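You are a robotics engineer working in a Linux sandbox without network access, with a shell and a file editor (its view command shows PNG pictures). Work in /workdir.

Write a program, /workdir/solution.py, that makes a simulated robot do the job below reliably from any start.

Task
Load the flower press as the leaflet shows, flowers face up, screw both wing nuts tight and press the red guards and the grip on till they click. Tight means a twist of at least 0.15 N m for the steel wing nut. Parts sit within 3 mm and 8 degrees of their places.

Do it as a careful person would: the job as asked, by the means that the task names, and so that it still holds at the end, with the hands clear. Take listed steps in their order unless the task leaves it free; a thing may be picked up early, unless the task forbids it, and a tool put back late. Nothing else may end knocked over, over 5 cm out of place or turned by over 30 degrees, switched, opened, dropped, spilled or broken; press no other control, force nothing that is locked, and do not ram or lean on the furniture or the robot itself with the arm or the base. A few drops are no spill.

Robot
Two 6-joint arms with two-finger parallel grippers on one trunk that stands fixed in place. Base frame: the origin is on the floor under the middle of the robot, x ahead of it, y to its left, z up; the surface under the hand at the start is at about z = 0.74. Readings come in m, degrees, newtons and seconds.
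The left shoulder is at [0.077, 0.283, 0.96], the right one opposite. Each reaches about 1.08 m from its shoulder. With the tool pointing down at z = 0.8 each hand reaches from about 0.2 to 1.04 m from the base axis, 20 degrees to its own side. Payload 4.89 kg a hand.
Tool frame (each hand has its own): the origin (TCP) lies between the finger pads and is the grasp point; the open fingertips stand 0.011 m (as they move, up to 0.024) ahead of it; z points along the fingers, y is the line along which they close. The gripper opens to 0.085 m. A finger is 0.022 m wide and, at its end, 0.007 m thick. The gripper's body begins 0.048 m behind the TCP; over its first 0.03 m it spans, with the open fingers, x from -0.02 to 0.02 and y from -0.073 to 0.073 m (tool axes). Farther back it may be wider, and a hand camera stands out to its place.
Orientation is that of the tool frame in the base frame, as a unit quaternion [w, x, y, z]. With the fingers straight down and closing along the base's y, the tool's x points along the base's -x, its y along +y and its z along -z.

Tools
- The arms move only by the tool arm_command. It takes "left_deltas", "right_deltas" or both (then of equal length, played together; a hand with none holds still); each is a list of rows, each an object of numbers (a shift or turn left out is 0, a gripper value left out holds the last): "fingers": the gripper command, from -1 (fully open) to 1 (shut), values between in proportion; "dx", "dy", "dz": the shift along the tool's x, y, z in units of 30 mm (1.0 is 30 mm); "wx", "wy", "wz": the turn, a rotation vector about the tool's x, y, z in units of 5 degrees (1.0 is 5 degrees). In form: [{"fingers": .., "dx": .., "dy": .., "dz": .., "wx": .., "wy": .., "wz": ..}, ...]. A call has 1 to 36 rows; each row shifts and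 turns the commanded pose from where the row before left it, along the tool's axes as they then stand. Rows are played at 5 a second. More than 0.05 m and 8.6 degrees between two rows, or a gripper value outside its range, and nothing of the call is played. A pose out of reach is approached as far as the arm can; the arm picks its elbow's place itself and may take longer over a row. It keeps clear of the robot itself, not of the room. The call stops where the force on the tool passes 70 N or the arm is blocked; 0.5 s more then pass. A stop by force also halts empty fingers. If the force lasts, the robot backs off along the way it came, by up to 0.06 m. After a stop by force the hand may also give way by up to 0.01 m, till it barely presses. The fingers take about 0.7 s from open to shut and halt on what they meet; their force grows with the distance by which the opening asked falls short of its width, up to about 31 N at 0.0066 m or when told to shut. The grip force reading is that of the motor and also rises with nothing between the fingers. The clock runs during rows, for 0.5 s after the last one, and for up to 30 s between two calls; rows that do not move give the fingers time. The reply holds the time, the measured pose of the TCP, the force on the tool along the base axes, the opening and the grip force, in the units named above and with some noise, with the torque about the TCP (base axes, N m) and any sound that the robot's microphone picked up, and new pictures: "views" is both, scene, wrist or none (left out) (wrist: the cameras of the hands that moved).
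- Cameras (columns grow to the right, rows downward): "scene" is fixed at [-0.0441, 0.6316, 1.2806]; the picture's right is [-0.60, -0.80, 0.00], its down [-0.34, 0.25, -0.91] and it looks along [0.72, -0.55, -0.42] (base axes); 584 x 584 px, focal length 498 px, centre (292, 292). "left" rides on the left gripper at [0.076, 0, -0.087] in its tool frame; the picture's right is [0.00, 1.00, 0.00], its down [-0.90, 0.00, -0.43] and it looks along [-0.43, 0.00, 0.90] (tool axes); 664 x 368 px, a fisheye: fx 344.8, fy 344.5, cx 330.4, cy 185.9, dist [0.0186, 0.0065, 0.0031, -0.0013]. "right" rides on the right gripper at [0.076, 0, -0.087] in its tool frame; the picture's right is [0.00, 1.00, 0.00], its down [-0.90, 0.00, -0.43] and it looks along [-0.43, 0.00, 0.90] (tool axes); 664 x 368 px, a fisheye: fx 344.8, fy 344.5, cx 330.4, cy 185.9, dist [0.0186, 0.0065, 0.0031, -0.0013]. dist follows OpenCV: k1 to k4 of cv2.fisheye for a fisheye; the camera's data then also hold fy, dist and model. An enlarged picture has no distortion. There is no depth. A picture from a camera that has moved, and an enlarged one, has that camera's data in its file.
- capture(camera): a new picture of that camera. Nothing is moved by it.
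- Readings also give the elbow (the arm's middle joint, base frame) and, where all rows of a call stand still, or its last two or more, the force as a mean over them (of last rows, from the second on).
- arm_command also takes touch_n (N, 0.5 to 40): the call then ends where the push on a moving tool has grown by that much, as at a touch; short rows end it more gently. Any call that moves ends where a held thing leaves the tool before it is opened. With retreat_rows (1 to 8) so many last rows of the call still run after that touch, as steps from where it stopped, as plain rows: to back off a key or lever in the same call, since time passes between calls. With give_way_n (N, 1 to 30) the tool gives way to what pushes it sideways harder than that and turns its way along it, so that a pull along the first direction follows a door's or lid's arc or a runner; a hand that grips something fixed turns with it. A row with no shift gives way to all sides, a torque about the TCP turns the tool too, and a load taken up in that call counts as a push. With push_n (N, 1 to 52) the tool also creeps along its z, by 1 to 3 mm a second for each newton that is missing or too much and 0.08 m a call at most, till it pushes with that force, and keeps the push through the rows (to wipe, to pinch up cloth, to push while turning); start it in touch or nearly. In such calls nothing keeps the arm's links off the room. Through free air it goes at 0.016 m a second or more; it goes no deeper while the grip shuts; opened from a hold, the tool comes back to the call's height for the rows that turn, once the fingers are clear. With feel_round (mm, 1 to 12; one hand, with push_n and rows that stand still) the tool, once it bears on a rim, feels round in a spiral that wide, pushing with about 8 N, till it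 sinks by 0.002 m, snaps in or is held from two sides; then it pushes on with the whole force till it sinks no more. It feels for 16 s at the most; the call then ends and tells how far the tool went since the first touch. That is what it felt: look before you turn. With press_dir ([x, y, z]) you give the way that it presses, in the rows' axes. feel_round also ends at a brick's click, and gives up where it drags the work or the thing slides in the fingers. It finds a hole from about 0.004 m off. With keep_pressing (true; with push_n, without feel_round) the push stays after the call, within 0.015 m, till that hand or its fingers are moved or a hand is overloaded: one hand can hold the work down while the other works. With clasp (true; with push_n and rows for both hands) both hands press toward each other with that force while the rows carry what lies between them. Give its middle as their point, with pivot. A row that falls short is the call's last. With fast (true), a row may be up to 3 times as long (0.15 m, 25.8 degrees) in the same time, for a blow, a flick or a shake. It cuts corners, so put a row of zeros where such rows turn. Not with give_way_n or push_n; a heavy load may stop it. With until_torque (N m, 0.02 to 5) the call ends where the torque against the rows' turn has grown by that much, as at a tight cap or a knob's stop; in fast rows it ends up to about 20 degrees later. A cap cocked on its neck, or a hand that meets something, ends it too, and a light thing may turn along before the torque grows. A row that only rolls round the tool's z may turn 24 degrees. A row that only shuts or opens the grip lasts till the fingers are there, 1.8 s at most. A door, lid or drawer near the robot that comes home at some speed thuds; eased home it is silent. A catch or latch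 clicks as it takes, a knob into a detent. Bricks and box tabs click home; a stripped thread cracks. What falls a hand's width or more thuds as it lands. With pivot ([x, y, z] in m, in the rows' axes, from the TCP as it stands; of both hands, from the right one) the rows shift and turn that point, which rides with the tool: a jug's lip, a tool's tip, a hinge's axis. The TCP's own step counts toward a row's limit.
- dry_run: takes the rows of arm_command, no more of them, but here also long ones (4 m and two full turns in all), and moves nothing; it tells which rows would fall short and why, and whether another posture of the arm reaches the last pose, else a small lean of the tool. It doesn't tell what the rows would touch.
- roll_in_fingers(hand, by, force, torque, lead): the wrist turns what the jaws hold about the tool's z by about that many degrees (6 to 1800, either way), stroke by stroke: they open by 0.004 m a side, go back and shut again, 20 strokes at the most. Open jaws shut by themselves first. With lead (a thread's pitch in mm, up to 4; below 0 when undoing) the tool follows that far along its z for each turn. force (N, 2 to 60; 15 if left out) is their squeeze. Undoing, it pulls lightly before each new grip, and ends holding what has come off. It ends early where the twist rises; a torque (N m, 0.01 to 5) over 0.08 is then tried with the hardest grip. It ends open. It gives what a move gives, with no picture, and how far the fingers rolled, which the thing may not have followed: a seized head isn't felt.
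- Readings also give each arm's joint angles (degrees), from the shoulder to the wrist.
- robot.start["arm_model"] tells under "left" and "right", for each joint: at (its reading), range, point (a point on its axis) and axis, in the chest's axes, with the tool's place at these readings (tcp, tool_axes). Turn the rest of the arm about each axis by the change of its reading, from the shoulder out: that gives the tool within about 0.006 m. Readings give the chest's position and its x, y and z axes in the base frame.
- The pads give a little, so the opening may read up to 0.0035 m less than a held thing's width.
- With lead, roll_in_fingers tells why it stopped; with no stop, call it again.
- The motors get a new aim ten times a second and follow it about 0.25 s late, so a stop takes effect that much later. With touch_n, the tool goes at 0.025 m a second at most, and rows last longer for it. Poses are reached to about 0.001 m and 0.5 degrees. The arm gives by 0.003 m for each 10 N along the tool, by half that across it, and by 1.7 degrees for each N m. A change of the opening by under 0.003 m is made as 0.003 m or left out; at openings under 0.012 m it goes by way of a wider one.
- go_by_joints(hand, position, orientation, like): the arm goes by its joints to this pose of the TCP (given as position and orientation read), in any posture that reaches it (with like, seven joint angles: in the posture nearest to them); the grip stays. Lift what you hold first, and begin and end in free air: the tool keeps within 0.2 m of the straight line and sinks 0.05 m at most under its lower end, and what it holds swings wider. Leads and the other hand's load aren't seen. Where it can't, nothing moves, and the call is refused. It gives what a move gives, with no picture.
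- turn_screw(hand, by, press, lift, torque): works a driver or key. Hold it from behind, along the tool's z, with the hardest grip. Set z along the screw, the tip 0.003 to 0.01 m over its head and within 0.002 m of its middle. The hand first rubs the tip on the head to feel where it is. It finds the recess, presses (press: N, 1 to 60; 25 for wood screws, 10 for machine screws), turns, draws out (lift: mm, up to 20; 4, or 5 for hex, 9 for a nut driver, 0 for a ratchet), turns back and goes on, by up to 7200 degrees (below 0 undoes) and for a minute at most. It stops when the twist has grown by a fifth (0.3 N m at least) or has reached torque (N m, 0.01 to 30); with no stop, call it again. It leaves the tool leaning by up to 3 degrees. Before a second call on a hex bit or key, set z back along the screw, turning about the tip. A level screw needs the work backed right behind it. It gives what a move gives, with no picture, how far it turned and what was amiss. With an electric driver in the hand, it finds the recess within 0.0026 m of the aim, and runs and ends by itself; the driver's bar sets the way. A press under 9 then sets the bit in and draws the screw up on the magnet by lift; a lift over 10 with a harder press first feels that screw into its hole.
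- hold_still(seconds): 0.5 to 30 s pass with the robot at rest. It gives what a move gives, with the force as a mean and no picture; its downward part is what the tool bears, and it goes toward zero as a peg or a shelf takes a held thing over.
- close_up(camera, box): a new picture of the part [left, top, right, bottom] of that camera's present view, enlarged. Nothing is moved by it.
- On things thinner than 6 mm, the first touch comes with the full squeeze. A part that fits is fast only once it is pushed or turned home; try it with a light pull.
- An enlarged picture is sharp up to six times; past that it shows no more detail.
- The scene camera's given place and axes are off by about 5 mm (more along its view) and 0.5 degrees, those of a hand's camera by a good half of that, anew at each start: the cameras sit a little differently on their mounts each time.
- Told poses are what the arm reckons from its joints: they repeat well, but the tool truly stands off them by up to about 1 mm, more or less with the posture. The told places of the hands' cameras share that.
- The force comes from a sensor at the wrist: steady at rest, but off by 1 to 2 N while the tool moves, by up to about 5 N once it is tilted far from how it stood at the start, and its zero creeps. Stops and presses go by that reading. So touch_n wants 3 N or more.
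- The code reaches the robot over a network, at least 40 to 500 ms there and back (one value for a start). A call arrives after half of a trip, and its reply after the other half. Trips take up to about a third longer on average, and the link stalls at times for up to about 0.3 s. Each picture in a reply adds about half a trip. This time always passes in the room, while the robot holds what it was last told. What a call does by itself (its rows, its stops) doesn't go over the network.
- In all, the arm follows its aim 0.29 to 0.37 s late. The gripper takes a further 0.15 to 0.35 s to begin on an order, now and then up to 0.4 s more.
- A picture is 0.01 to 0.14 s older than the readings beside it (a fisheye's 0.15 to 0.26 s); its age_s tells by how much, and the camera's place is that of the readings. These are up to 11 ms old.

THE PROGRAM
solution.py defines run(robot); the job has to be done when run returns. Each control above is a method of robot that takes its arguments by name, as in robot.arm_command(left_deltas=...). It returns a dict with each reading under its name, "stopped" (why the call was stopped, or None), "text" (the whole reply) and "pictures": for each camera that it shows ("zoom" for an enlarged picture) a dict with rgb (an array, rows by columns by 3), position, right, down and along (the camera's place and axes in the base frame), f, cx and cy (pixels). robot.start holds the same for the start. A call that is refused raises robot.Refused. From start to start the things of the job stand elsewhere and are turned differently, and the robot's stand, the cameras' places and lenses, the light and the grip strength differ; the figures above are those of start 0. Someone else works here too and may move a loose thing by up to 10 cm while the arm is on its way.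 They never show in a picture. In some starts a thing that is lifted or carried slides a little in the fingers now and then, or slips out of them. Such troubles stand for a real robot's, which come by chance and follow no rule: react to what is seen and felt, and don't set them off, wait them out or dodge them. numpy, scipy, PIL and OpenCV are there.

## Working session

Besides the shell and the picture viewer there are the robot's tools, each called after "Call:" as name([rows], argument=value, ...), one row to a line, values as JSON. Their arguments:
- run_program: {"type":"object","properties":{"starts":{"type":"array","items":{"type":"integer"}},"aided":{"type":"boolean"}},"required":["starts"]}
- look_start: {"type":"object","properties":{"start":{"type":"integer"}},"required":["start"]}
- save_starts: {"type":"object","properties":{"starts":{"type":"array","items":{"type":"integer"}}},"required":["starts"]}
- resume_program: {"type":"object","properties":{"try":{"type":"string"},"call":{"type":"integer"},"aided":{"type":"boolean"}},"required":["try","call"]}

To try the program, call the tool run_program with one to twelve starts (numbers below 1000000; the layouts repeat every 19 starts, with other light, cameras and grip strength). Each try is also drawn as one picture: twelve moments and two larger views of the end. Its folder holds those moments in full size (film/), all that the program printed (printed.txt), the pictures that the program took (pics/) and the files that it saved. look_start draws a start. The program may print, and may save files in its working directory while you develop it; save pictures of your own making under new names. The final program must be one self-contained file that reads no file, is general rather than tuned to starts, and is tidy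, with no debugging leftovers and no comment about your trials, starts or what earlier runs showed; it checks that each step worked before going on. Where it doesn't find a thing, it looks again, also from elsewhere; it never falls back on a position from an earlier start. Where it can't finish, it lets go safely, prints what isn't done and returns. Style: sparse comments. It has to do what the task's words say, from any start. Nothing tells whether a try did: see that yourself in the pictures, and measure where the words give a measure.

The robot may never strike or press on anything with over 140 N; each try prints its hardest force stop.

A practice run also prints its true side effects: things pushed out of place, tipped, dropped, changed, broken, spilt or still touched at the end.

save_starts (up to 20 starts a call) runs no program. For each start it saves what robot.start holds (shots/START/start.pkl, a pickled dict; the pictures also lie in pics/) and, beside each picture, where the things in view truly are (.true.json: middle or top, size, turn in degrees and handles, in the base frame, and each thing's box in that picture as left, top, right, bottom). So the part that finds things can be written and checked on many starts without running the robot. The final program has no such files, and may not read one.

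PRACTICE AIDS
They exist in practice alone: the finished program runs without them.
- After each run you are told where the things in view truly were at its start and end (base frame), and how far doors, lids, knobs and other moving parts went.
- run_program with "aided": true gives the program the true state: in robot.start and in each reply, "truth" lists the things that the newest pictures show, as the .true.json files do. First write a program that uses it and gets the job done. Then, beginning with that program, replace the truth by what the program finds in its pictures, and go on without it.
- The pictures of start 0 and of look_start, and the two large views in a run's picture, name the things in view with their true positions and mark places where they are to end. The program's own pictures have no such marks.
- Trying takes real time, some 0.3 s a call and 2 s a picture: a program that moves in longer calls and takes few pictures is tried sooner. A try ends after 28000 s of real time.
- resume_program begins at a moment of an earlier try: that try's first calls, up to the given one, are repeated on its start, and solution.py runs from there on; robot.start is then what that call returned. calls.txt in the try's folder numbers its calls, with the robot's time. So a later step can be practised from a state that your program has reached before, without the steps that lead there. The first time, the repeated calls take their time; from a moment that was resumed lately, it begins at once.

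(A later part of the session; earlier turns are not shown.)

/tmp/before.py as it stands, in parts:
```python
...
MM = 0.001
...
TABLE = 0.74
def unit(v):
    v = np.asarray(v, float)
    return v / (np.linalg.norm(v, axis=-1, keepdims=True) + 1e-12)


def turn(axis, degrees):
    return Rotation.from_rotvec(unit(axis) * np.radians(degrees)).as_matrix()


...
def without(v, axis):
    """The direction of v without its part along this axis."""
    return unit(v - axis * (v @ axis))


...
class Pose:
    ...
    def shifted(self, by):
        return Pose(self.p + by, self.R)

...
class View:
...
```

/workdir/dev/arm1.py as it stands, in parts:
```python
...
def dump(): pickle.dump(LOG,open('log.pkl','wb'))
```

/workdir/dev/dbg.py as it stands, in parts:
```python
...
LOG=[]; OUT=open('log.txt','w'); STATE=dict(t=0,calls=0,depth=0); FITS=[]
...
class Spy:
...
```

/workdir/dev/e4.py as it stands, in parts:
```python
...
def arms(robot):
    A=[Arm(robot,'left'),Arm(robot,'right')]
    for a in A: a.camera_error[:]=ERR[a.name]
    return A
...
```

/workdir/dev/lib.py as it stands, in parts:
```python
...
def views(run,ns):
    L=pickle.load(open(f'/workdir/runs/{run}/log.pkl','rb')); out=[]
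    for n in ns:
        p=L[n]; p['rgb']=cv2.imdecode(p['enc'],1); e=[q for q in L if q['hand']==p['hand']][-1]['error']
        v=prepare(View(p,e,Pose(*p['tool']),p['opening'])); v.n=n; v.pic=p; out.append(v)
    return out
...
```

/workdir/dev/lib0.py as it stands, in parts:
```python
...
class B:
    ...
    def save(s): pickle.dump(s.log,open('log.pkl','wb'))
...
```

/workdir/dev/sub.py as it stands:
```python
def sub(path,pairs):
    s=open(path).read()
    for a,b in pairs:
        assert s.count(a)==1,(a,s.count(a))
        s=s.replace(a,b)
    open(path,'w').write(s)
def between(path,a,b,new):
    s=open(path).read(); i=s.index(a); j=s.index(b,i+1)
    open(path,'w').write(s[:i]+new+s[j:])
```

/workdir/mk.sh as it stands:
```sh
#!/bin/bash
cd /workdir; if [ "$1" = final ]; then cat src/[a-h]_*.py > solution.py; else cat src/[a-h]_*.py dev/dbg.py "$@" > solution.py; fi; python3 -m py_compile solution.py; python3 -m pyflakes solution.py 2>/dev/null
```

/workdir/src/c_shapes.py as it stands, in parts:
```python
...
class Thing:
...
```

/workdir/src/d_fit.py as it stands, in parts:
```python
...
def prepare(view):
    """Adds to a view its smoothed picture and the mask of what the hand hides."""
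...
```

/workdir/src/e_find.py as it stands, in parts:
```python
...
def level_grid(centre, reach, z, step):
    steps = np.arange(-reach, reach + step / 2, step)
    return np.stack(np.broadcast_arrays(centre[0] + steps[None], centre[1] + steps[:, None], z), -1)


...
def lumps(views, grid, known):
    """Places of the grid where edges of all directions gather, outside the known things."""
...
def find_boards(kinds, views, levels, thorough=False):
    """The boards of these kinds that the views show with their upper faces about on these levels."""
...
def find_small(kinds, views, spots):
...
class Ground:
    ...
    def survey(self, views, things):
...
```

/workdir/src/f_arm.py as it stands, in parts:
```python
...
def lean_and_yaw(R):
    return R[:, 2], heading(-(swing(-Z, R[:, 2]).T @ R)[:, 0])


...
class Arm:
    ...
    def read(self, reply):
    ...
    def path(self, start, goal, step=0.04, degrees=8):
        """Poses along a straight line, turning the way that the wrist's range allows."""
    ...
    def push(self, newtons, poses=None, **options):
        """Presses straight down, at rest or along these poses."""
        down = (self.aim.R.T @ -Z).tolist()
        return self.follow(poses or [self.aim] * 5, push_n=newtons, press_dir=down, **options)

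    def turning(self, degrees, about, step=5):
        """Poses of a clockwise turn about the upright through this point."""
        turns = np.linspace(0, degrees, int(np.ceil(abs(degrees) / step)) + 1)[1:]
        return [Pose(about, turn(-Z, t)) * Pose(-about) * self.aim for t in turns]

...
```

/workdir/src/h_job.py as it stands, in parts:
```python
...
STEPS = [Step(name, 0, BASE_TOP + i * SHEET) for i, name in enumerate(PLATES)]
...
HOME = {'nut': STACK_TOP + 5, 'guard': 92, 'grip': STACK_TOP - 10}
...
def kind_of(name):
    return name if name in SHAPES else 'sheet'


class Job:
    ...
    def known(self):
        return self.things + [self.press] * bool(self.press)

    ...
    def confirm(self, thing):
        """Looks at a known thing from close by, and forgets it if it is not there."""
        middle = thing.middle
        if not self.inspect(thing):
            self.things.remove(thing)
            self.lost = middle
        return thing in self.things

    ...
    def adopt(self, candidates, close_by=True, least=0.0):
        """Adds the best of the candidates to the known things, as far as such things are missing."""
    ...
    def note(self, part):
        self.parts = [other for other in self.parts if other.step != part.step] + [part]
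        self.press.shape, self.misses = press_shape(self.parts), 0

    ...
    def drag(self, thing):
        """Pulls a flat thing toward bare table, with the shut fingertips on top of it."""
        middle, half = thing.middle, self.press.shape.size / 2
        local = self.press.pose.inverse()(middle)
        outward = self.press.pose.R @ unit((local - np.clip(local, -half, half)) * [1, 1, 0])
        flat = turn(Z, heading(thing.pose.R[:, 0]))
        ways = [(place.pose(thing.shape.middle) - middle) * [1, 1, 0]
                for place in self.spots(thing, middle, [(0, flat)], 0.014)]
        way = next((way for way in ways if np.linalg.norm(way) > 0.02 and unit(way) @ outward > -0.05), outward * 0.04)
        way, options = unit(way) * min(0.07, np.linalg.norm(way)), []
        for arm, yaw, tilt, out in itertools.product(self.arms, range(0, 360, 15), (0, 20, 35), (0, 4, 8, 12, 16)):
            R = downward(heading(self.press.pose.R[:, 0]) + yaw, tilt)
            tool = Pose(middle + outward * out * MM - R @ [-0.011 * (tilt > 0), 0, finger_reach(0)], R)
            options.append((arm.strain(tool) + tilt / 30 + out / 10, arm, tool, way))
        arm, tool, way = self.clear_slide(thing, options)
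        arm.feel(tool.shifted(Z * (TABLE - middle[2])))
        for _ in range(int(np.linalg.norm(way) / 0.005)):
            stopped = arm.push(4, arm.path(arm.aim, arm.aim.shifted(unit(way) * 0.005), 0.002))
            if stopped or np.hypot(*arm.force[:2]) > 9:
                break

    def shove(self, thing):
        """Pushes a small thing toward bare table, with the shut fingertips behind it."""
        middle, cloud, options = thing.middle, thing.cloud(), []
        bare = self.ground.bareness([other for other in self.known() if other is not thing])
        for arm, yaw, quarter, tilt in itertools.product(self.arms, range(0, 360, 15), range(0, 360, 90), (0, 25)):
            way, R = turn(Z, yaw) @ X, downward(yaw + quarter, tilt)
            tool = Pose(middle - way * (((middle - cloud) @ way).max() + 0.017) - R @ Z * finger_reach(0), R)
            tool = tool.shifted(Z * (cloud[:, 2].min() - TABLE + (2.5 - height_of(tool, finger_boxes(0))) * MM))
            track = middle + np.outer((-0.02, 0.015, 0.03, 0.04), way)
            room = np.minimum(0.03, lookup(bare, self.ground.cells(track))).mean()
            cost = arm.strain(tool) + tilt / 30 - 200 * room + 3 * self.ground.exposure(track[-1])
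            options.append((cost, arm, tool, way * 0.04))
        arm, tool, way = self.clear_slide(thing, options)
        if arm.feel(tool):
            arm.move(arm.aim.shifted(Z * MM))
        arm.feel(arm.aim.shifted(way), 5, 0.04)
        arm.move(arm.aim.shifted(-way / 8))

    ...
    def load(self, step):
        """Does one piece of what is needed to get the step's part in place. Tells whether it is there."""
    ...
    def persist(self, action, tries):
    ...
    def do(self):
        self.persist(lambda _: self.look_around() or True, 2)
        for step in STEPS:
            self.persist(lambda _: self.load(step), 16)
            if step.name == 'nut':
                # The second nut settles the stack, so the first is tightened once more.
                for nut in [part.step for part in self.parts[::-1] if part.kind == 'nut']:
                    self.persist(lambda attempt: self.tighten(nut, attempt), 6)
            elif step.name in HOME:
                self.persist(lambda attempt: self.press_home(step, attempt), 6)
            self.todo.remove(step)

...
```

```bash
cd /workdir; rm -rf src_058; cp -r src src_058; awk '/> load washer/,/> load nut/' runs/058_start96/log.txt | grep -v "look_for_lost\|> recover\|! load\|best_of" | sed 's/stopped in row \([0-9]*\) ([a-z ]*): \(.\{12\}\).*/r\1 \2/; s/{.touch_n.: 4}/touch/' | cut -c1-175 | head -70
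```

```text
 896.4 #402  > load washer@-61,64
 910.5 #407   = inspect True washer(630.0 331.9 744.4 y-96.5 t22.2) q0.90
 910.5 #407   > take washer(630.0 331.9 744.4 y-96.5 t22.2) q0.90 Move[left c1.1 d5.5 drop4 to(846.6 13.8 803.1 y121.7 t0.0)]
 915.9 #410    ~ take fit [v139] q1.00 d [-0.04 -0.24 -0.4 ] rot [-0.1 -0.2 -0.1]
 920.0 #411    . l touch [624.7 331.4 769.9] F [1.3, -0.5, 1.7] M [0.06, 0.19, 0.04] w 0.0344 r15 the force on
 921.5 #412    . l {} [624.8 331.4 769.7] F [0.8, -0.7, 1.5] M [0.1, 0.13, 0.03] w 0.0 r1 the held thi
 922.9 #413   ! take Trouble('the fingers did not close on the washer')
 922.9 #413  > load washer@-61,64
 931.3 #418   = inspect True washer(626.3 334.7 740.2 y179.6 t1.0) q0.80
 931.3 #418   > take washer(626.3 334.7 740.2 y179.6 t1.0) q0.80 Move[left c1.4 d2.8 drop2 to(846.6 13.8 803.1 y-103.3 t0.0)]
 939.2 #421    ~ take fit [v142] q0.91 d [ 0.04  0.66 -0.21] rot [ 0.2 -0.1  0. ]
 942.6 #422    . l touch [626.1 336.3 771.9] F [1.5, -0.9, 1.5] M [0.16, 0.24, 0.0] w 0.034 r13 the force on
 943.7 #423   ! take Trouble('something is in the way of the fingers at the washer')
 943.7 #423  > load washer@-61,64
 953.6 #428   = inspect True washer(626.1 334.4 740.1 y178.2 t0.7) q0.80
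 953.6 #428   > take washer(626.1 334.4 740.1 y178.2 t0.7) q0.80 Move[left c1.5 d2.4 drop1 to(846.6 13.8 803.1 y136.7 t0.0)]
 958.6 #431    ~ take fit [v145] q0.78 d [-0.44 -0.27 -0.08] rot [-0. -0. -0.]
 962.0 #432    . l touch [625.2 334.9 770.2] F [1.5, -0.7, 1.5] M [0.03, 0.17, 0.04] w 0.0344 r13 the force on
 963.1 #433   ! take Trouble('something is in the way of the fingers at the washer')
 963.1 #433  > load washer@-61,64
 971.9 #438   = inspect True washer(626.2 334.4 740.1 y61.1 t0.6) q0.80
 971.9 #438   > take washer(626.2 334.4 740.1 y61.1 t0.6) q0.80 Move[left c1.5 d2.4 drop1 to(846.6 13.8 803.1 y61.7 t0.0)]
 978.1 #441    ~ take fit [v148] q0.89 d [-0.34  0.19 -0.07] rot [ 0.3 -0.   0. ]
 981.9 #442    . l touch [625.2 334.4 769.4] F [1.1, -0.6, 1.3] M [0.09, 0.2, 0.04] w 0.0344 r15 the force on
 983.0 #443   ! take Trouble('something is in the way of the fingers at the washer')
 983.0 #443  > load washer@-61,64
 991.6 #448   = inspect True washer(626.1 334.4 740.1 y61.1 t0.4) q0.81
 991.6 #448   > take washer(626.1 334.4 740.1 y61.1 t0.4) q0.81 Move[left c1.5 d2.7 drop2 to(846.6 13.8 803.1 y16.7 t0.0)]
 996.7 #451    ~ take fit [v151] q0.78 d [-0.6  -0.2  -0.05] rot [-0.2 -0.1  0. ]
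1000.4 #452    . l touch [623.9 333.5 769.9] F [1.4, -0.2, 1.9] M [0.04, 0.2, 0.08] w 0.0337 r15 the force on
1001.6 #453   ! take Trouble('something is in the way of the fingers at the washer')
1001.6 #453  > load washer@-61,64
1009.7 #458   = inspect True washer(643.0 436.1 746.9 y151.8 t36.6) q0.83
1009.7 #458   > take washer(643.0 436.1 746.9 y151.8 t36.6) q0.83 Move[left c1.2 d5.5 drop4 to(846.6 13.8 803.1 y31.7 t0.0)]
1014.1 #461    ~ take fit [v154] q0.94 d [-0.    0.26 -0.11] rot [-0.3 -0.1  0.4]
1021.2 #464   = took washer(1.4 -0.0 20.9 y129.6 t169.7) q0.83 tool (641.8 446.9 764.9 y96 t26.7) w 0.0233
1021.2 #464   > put_on washer@-61,64 Move[left c1.2 d5.5 drop4 to(846.6 13.8 803.1 y31.7 t0.0)]
1026.4 #466    ~ see_load fit [v155] q0.81 d [ 0.05  0.04 -0.77] rot [0.2 0.4 0. ]
1026.4 #466    ~ fit_press fit [v155] q0.78 d [-1.73  0.77 -0.16] rot [ 0.   0.  -0.4]
1027.7 #468    ~ see_load fit [v156] q0.69 d [0.1  0.09 0.07] rot [-0.1 -0.8  0. ]
1032.5 #471    . l touch [842.4  14.8 859.9] F [1.9, -0.3, 0.7] M [0.02, 0.17, 0.03] w 0.0233 r8 the force on
1034.4 #472    . l {'push_n': 6} [841.5  15.4 856.7] F [0.9, -0.7, 0.4] M [0.1, 0.16, 0.05] w 0.0233
1038.2 #474    = release washer(844.7 14.1 809.5 y31.4 t0.2) q0.83 rel (-61.0 0.2 69.6 y-134.9 t0.2) tool (842.5 14.7 830.9 y-19 t10.0)
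1038.2 #474  = load False
1038.2 #474  > load washer@-61,64
1045.8 #479     ~ fit_press fit [v157,v158] q0.53 d [-0.05  0.29 -0.15] rot [ 0.  -0.   0.6]
1045.8 #479    = press (785.5 29.0 739.8 y166.9 t0.0)
1045.8 #479   = see_part washer(-61.1 0.3 61.8 y-130.2 t0.0) q0.66
1045.8 #479  = load True
1045.8 #479  > load washer@61,64
1054.6 #483   = inspect True washer(626.4 334.7 740.2 y57.3 t0.8) q0.80
1054.6 #483   = detour None
1054.6 #483   = hemmed_in False
1054.6 #483   > drag washer(626.4 334.7 740.2 y57.3 t0.8) q0.80
1062.8 #486    . l touch [626.7 334.9 768. ] F [1.6, -0.7, 1.5] M [0.08, 0.21, 0.05] w 0.0 r11 the force on
1064.4 #487    . l {'push_n': 4} [627.6 338.1 768. ] F [-3.5, -5.1, 5.2] M [0.06, 0.29, -0.03] w 0.0
1066.0 #488    . l {'push_n': 4} [627.9 342.9 768.1] F [-9.0, -5.7, 3.6] M [-0.04, 0.32, -0.07] w 0.0
1066.0 #488  = load False
1066.0 #488  > load washer@61,64
1086.0 #497    > search [v161,v162,v163,v164] [14]
1097.1 #501     = inspect True washer(626.7 341.6 740.3 y-4.0 t1.6) q0.80
1097.1 #501    = things missing {}
1106.4 #505   = inspect True washer(626.8 341.7 740.1 y61.4 t0.5) q0.79
1106.4 #505   > take washer(626.8 341.7 740.1 y61.4 t0.5) q0.79 Move[left c1.1 d2.6 drop2 to(726.1 42.8 803.4 y46.9 t0.0)]
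1112.0 #508    ~ take fit [v169] q0.84 d [-0.16 -0.06 -0.12] rot [0.  0.2 0. ]
1118.9 #511   = took washer(0.9 -0.0 22.6 y118.7 t179.2) q0.79 tool (627.2 341.9 762.6 y0 t1.1) w 0.0233
1118.9 #511   > put_on washer@61,64 Move[left c1.1 d2.6 drop2 to(726.1 42.8 803.4 y46.9 t0.0)]
1122.9 #513    ~ see_load fit [v170] q0.82 d [-0.25  0.21 -0.16] rot [0.3 0.9 0. ]
1122.9 #513    ~ fit_press fit [v170] q0.77 d [ 0.11 -0.3  -0.1 ] rot [-0. -0.  0.]
1124.2 #515    ~ see_load fit [v171] q0.79 d [ 0.06 -0.    0.13] rot [ 0.1  0.1 -0. ]
```

```bash
cd /workdir; cat > /tmp/a.py <<'E'
exec(open('/workdir/dev/lib.py').read())
V=views('058_start96',[137,138,140,141,142,145,148,151,165,166,167,169])
save('v',[cv2.resize(v.rgb,(300,300),interpolation=cv2.INTER_AREA) for v in V],4)
E
OMP_NUM_THREADS=1 python3 /tmp/a.py
```

```text
(no output)
```

View /workdir/pics/v.png

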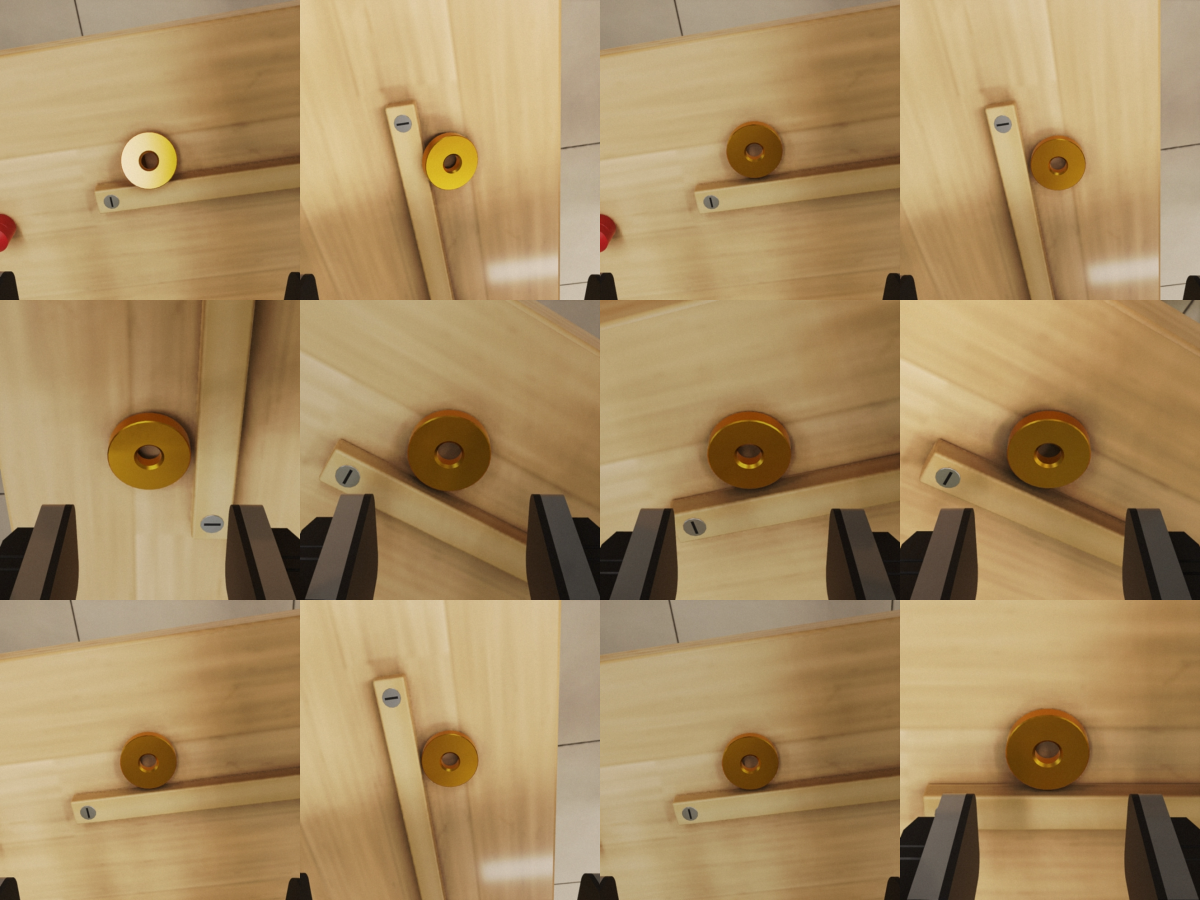

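```bash
cd /workdir; python3 - <<'E'
exec(open('dev/sub.py').read())
between('src/h_job.py',"        for _ in range(int(np.linalg.norm(way) / 0.005)):","    def shove","""        if arm.slide(way):
            # Fingers need room between the thing and what has stopped it.
            arm.slide(without(np.array(arm.force), Z) * 0.016)

""")
sub('src/h_job.py',[("self.persist(lambda _: self.load(step), 16)","self.persist(lambda _: self.load(step), 28)")])
sub('src/f_arm.py',[("    def turning(self,",'''    def slide(self, way):
        """Draws the fingertips along under a light push. Tells whether something stopped them."""
        for _ in range(int(np.linalg.norm(way) / 0.005)):
            stopped = self.push(4, self.path(self.aim, self.aim.shifted(unit(way) * 0.005), 0.002))
            if stopped or np.hypot(*self.force[:2]) > 9:
                return True
        return False

    def turning(self,''')])
E
cat dev/stage.py; cat dev/xlib.py | head -30; sed -n '484,489p' runs/058_start96/calls.txt | cut -c1-200; grep "= cal" runs/058_start96/log.txt
```

```text
_around=Job.look_around
def _staged(self):
    _around(self)
    for name in ('nut','guard','grip'):
        try:
            t=min((t for t in self.things if t.name==name),key=lambda t:apart(t.middle,(.68,0)))
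            if self.confirm(t): self.shove(t); say('STAGE expect',self.lost); self.look_for_lost()
        except Trouble as e: say('STAGE trouble',e); self.recover()
Job.look_around=_staged


def mkarm(robot,name):
    st=dict(robot.start); st['pictures']={name:None}
    class R: pass
    r=Spy(robot); r.start=st
    a=Arm(r,name)
    import pickle as pk
    a.lens=dict(rgb=None,f=344.8,cx=330.4,cy=185.9,dist=[0.0186,0.0065,0.0031,-0.0013])
    return a
def rd(a): return '%s F%s M%s w%.1f gf%.1f %s'%(tp(a.pose),a.force,a.moment,a.opening*1e3,a.reply[a.name+'_grip_force'],str(a.reply['stopped'])[:60])
def tr(robot,box=(200,200,230,230)):
    r=robot.close_up(camera='scene',box=list(box))
    return [(t['name'][-4:],t['centre'],t['yaw']) for t in r['truth'] if 'base' in t['name'] or 'nut' in t['name'] and t['centre'][2]>.8]
484 1056.5 s arm_command
485 1060.0 s arm_command
486 1062.8 s arm_command
487 1064.4 s arm_command
488 1066.0 s arm_command
489 1067.3 s arm_command
  58.7 #31   = cal [-0.58  3.57  0.73 -0.15 -0.06 -0.09]
 119.1 #62   = cal [ 1.86 -0.04  0.84 -0.17  0.09  0.07]
```

```bash
cd /workdir; cat > dev/stage2.py <<'E'


def run(robot):
    st=dict(robot.hold_still(seconds=.5)); lens=dict(rgb=None,f=344.8,cx=330.4,cy=185.9,dist=[0.0186,0.0065,0.0031,-0.0013])
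    st['pictures']={'left':lens,'right':lens}; r=Spy(robot); r.start=st; job=Job(r)
    job.arms[0].camera_error[:]=[-0.58,3.57,0.73,-0.15,-0.06,-0.09]; job.arms[1].camera_error[:]=[1.86,-0.04,0.84,-0.17,0.09,0.07]
    L=[p for p in pickle.load(open('/workdir/runs/058_start96/log.pkl','rb')) if p['tag']=='survey'][:14]; V=[]
    for p in L:
        p['rgb']=cv2.imdecode(p['enc'],1); V.append(prepare(View(p,job.arms[p['hand']=='right'].camera_error,Pose(*p['tool']),p['opening'])))
    job.press=find_boards(['base'],V,[TABLE+.014])[0]; job.adopt(find_boards(['sheet','top'],V,[TABLE+.014]),False)
    job.ground.survey(V,job.known())
    job.adopt(find_small(['washer','nut','guard','grip'],V,lumps(V,level_grid((0.75,0),0.68,TABLE+0.009,0.002),job.known())[:30]),False)
    job.ground.survey(V,job.known())
    w=Thing('washer',Pose([.6264,.3347,.7402])); job.things=[t for t in job.things if t.kind in HOME]+[w]
    job.press.pose=Pose([.7855,.029,.74],turn(Z,166.9)); job.todo=STEPS[11:]
    for s in STEPS[:11]:
        p=Thing(kind_of(s.name),Pose(np.array([s.x,0,s.z])*MM),s.name); p.step=s; job.note(p)
    job.confirm(w); job.drag(w)
    job.persist(lambda _: job.load(STEPS[11]),8)
    pickle.dump(LOG,open('log.pkl','wb'))
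E
./mk.sh dev/stage2.py
```

```text
(no output)
```

Call:
resume_program(try="058_start96", call=483, aided=true)

```text
start 96: the program ran to its end; ended at 1254 s after 80 calls; force stops 0; side effects: none; picture: runs/059_start96/film.png
truly, at the start (base frame, m): flower press base middle [0.796, 0.019, 0.79], turned -13.0 degrees; corrugated divider middle [0.797, 0.131, 0.752], turned -2.0 degrees; flower blotter middle [0.78, -0.36, 0.752], turned -3.0 degrees; corrugated divider middle [0.794, 0.22, 0.752], turned 0.0 degrees; flower blotter middle [0.766, -0.188, 0.752], turned -13.0 degrees; corrugated divider middle [0.766, 0.283, 0.752], turned 0.0 degrees; flower blotter middle [0.762, -0.279, 0.752], turned 2.0 degrees; corrugated divider middle [0.762, 0.359, 0.752], turned -3.0 degrees; flower blotter middle [0.779, -0.46, 0.752], turned 21.0 degrees; corrugated divider middle [0.8, 0.449, 0.752], turned -11.0 degrees; flower press top middle [0.879, -0.143, 0.752], turned -42.0 degrees; thick washer middle [0.629, 0.331, 0.747], turned -90.0 degrees; thick washer middle [0.643, 0.437, 0.749], turned -85.0 degrees; steel wing nut middle [0.647, -0.176, 0.747], turned 57.0 degrees; steel wing nut middle [0.647, -0.42, 0.747], turned -74.0 degrees; stud guard middle [0.766, -0.07, 0.748], turned -129.0 degrees
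truly, at the end (base frame, m): flower press base middle [0.786, 0.028, 0.79], turned -13.0 degrees; corrugated divider middle [0.786, 0.028, 0.758], turned -13.0 degrees; flower blotter middle [0.785, 0.027, 0.762], turned -13.0 degrees; corrugated divider middle [0.787, 0.028, 0.781], turned -13.0 degrees; flower blotter middle [0.786, 0.029, 0.77], turned -13.0 degrees; corrugated divider middle [0.787, 0.028, 0.789], turned -13.0 degrees; flower blotter middle [0.787, 0.027, 0.777], turned -14.0 degrees; corrugated divider middle [0.786, 0.027, 0.766], turned -13.0 degrees; flower blotter middle [0.786, 0.028, 0.785], turned -13.0 degrees; corrugated divider middle [0.787, 0.027, 0.773], turned -13.0 degrees; flower press top middle [0.786, 0.029, 0.797], turned -13.0 degrees; thick washer middle [0.727, 0.04, 0.806], turned -116.0 degrees; thick washer middle [0.845, 0.014, 0.806], turned 162.0 degrees; steel wing nut middle [0.647, -0.176, 0.747], turned 57.0 degrees; steel wing nut middle [0.647, -0.42, 0.747], turned -74.0 degrees; stud guard middle [0.766, -0.07, 0.748], turned -129.0 degrees
Trying again: the fingers did not close on the washer.
```

```bash
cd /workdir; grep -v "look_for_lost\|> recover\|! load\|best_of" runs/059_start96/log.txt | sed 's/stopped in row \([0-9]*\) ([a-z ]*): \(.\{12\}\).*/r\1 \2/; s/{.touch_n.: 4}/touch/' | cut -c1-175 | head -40
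```

```text
1094.3 #4  = inspect True washer(626.2 334.5 740.1 y-148.5 t0.3) q0.80
1094.3 #4  > drag washer(626.2 334.5 740.1 y-148.5 t0.3) q0.80
1102.7 #7   . l touch [626.3 334.2 768.3] F [1.4, -0.6, 1.5] M [0.08, 0.19, 0.06] w 0.0 r11 the force on
1104.3 #8   . l {'push_n': 4} [627.9 337.1 768. ] F [-2.6, -4.5, 4.8] M [0.04, 0.26, -0.02] w 0.0
1105.9 #9   . l {'push_n': 4} [628.  339.  768.3] F [-11.9, -9.4, 4.4] M [-0.07, 0.42, -0.13] w 0.0
1107.4 #10   . l {'push_n': 4} [627.7 339.2 768.2] F [-2.1, -0.9, 2.1] M [0.08, 0.26, 0.03] w 0.0
1109.0 #11   . l {'push_n': 4} [625.2 335.9 767.9] F [2.2, -0.2, 3.5] M [0.13, 0.2, 0.07] w 0.0
1110.5 #12   . l {'push_n': 4} [621.5 332.9 768.1] F [1.9, 0.4, 4.3] M [0.07, 0.18, 0.04] w 0.0
1110.5 #12  > load washer@61,64
1131.8 #21    > search [v2,v3,v4,v5] [14]
1143.4 #25     = inspect True washer(621.1 333.3 740.1 y-4.4 t0.6) q0.81
1143.4 #25    = things missing {}
1152.7 #29   = inspect True washer(621.1 333.2 740.3 y-2.9 t1.3) q0.80
1152.7 #29   > take washer(621.1 333.2 740.3 y-2.9 t1.3) q0.80 Move[left c0.7 d2.4 drop1 to(726.1 42.8 803.6 y-28.1 t0.0)]
1158.4 #32    ~ take fit [v10] q0.85 d [-0.42  0.16 -0.09] rot [-0.1 -0.  -0. ]
1166.8 #36   ! take Trouble('the fingers did not close on the washer')
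1166.8 #36  > load washer@61,64
1174.7 #41   = inspect False washer(621.6 322.6 751.9 y88.9 t85.1) q0.35
1196.4 #49    > search [v13,v14,v15,v16] [14]
1208.3 #53     = inspect True washer(616.2 272.1 740.2 y-0.2 t1.0) q0.80
1208.3 #53    = things missing {}
1217.5 #57   = inspect True washer(616.2 272.1 740.5 y-2.9 t2.6) q0.80
1217.5 #57   > take washer(616.2 272.1 740.5 y-2.9 t2.6) q0.80 Move[left c0.8 d1.9 drop1 to(726.1 42.8 803.6 y-28.1 t0.0)]
1223.0 #60    ~ take fit [v21] q0.84 d [-0.7  -0.07 -0.14] rot [ 0.4  0.  -0.1]
1229.9 #63   = took washer(-0.1 0.0 23.0 y-177.3 t179.8) q0.80 tool (615.9 273.6 763.3 y-0 t2.3) w 0.0233
1229.9 #63   > put_on washer@61,64 Move[left c0.8 d1.9 drop1 to(726.1 42.8 803.6 y-28.1 t0.0)]
1233.5 #65    ~ see_load fit [v22] q0.83 d [-0.19  0.32  0.17] rot [ 1.  -0.3  0. ]
1233.5 #65    ~ fit_press fit [v22] q0.71 d [ 0.02 -0.35 -0.08] rot [-0. -0.  0.]
1234.8 #67    ~ see_load fit [v23] q0.76 d [ 0.01 -0.12 -0.15] rot [ 0.5 -0.4 -0. ]
1240.3 #71    . l touch [726.3  41.7 862.9] F [1.4, -0.5, 1.7] M [0.13, 0.25, 0.04] w 0.0233 r6 the force on
1242.3 #72    . l {'push_n': 6} [726.3  41.9 859.9] F [1.2, -0.8, 1.4] M [0.11, 0.22, 0.05] w 0.0233
1246.4 #74    = release washer(725.9 41.8 808.4 y-27.8 t0.4) q0.80 rel (61.0 0.7 68.4 y165.2 t0.4) tool (726.4 42.1 831.3 y-25 t1.6)
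1246.4 #74  = load False
1246.4 #74  > load washer@61,64
1254.1 #79     ~ fit_press fit [v24,v25] q0.62 d [ 0.71 -0.24 -0.16] rot [ 0.  -0.   0.1]
1254.1 #79    = press (786.2 28.4 739.8 y167.1 t0.0)
1254.1 #79   = see_part washer(60.6 1.3 63.4 y164.4 t0.0) q0.71
1254.1 #79  = load True
```

```bash
cd /workdir; cat > /tmp/a.py <<'E'
exec(open('/workdir/dev/lib.py').read())
V=views('059_start96',[8,9,10,11,12,19,20,21])
for v in V: print(v.n,(v.tool.p*1e3).round(1),lean_and_yaw(v.tool.R),v.opening)
save('v',[cv2.resize(v.rgb,(300,300),interpolation=cv2.INTER_AREA) for v in V],4)
E
OMP_NUM_THREADS=1 python3 /tmp/a.py; grep -h -B3 "take Trouble('the fingers did not close" runs/05[5-8]*/log.txt | grep -v "take fit" | sed 's/stopped in row \([0-9]*\) ([a-z ]*): \(.\{12\}\).*/r\1 \2/; s/{.touch_n.: 4}/touch/' | cut -c1-175; grep -h "= took washer" runs/05[5-8]*/log.txt | wc -l
```

```text
8 [640.8 330.3 813.1] (array([ 0.103, -0.02 , -0.995]), np.float64(-8.841399789990053)) 0.0851
9 [624.5 352.8 812.6] (array([ 0.018,  0.099, -0.995]), np.float64(81.06568187722145)) 0.0851
10 [622.  333.2 804.5] (array([-0.018,  0.01 , -1.   ]), np.float64(-0.22918281247557193)) 0.034
11 [640.5 329.8 813. ] (array([ 0.101, -0.012, -0.995]), np.float64(-8.955759147699288)) 0.0851
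12 [624.9 352.1 813.2] (array([ 0.015,  0.105, -0.994]), np.float64(81.06568187722145)) 0.0851
19 [635.3 267.4 812.8] (array([ 0.105, -0.03 , -0.994]), np.float64(-15.302998884655436)) 0.0851
20 [622.  290.5 812.7] (array([ 0.028,  0.099, -0.995]), np.float64(74.45139238054358)) 0.0851
21 [616.4 275.4 805.4] (array([-0.022, -0.038, -0.999]), np.float64(-0.2291828124755719)) 0.0337
 771.3 #339   > take divider(920.7 423.3 746.8 y177.1 t15.5) q0.84 Move[left c2.3 d0.8 drop0 to(798.7 -12.4 788.1 y156.8 t0.0)]
 785.2 #345    . l {} [911.3 429.3 768.3] F [-1.6, 0.3, 2.0] M [0.1, -0.4, 0.05] w 0.0 r1 the held thi
 787.0 #346   ! take Trouble('the fingers did not close on the divider')
--
1309.3 #564   > take nut(573.0 -522.5 748.4 y53.6 t87.6) q0.69 Move[right c1.9 d6.8 drop1 to(615.0 -273.9 741.2 y89.9 t9.6)]
1320.4 #569    . r touch [ 589.2 -537.1  766.2] F [0.3, -1.2, -2.0] M [0.25, 0.22, -0.06] w 0.0483 r4 the force on
1323.6 #571   ! take Trouble('the fingers did not close on the nut')
--
 609.5 #274   = inspect True divider(793.4 220.2 750.0 y0.2 t3.7) q0.80
 609.5 #274   > take divider(793.4 220.2 750.0 y0.2 t3.7) q0.80 Move[left c1.8 d3.2 drop3 to(787.5 28.0 779.6 y-13.3 t0.0)]
 623.3 #280   ! take Trouble('the fingers did not close on the divider')
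--
 920.0 #411    . l touch [624.7 331.4 769.9] F [1.3, -0.5, 1.7] M [0.06, 0.19, 0.04] w 0.0344 r15 the force on
 921.5 #412    . l {} [624.8 331.4 769.7] F [0.8, -0.7, 1.5] M [0.1, 0.13, 0.03] w 0.0 r1 the held thi
 922.9 #413   ! take Trouble('the fingers did not close on the washer')
48
```

View /workdir/pics/v.png

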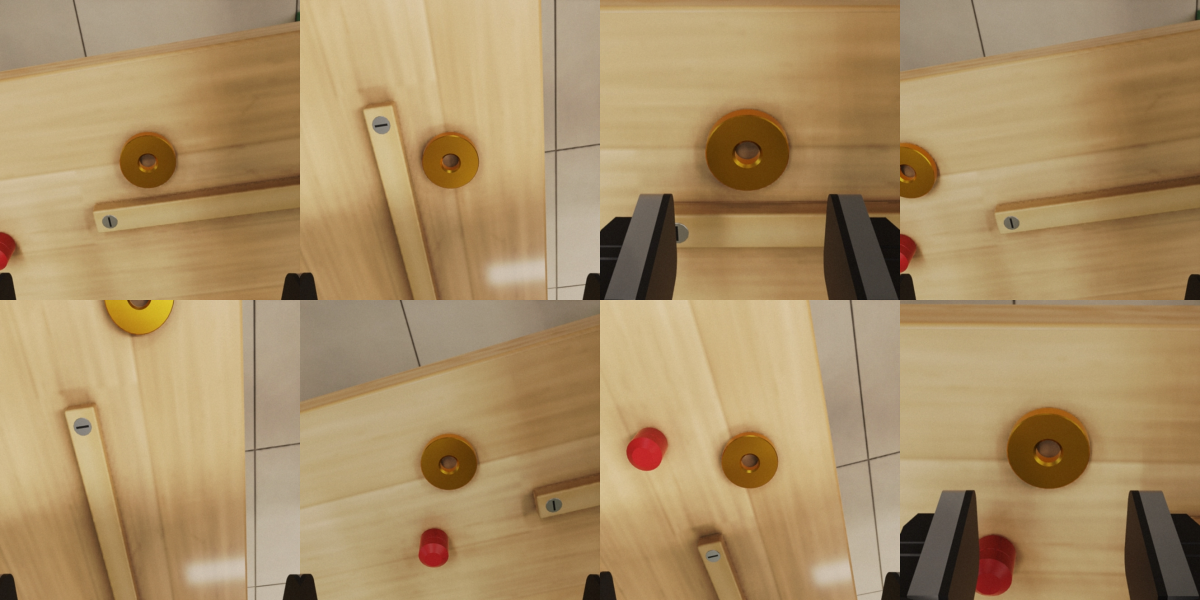

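```bash
cd /workdir; sed -i 's/arm.slide(without(np.array(arm.force), Z) \* 0.016)/arm.slide(without(np.array(arm.force), Z) * 0.021)/' src/h_job.py; grep -n "0.021" src/h_job.py; ./mk.sh
```

```text
494:            arm.slide(without(np.array(arm.force), Z) * 0.021)
```

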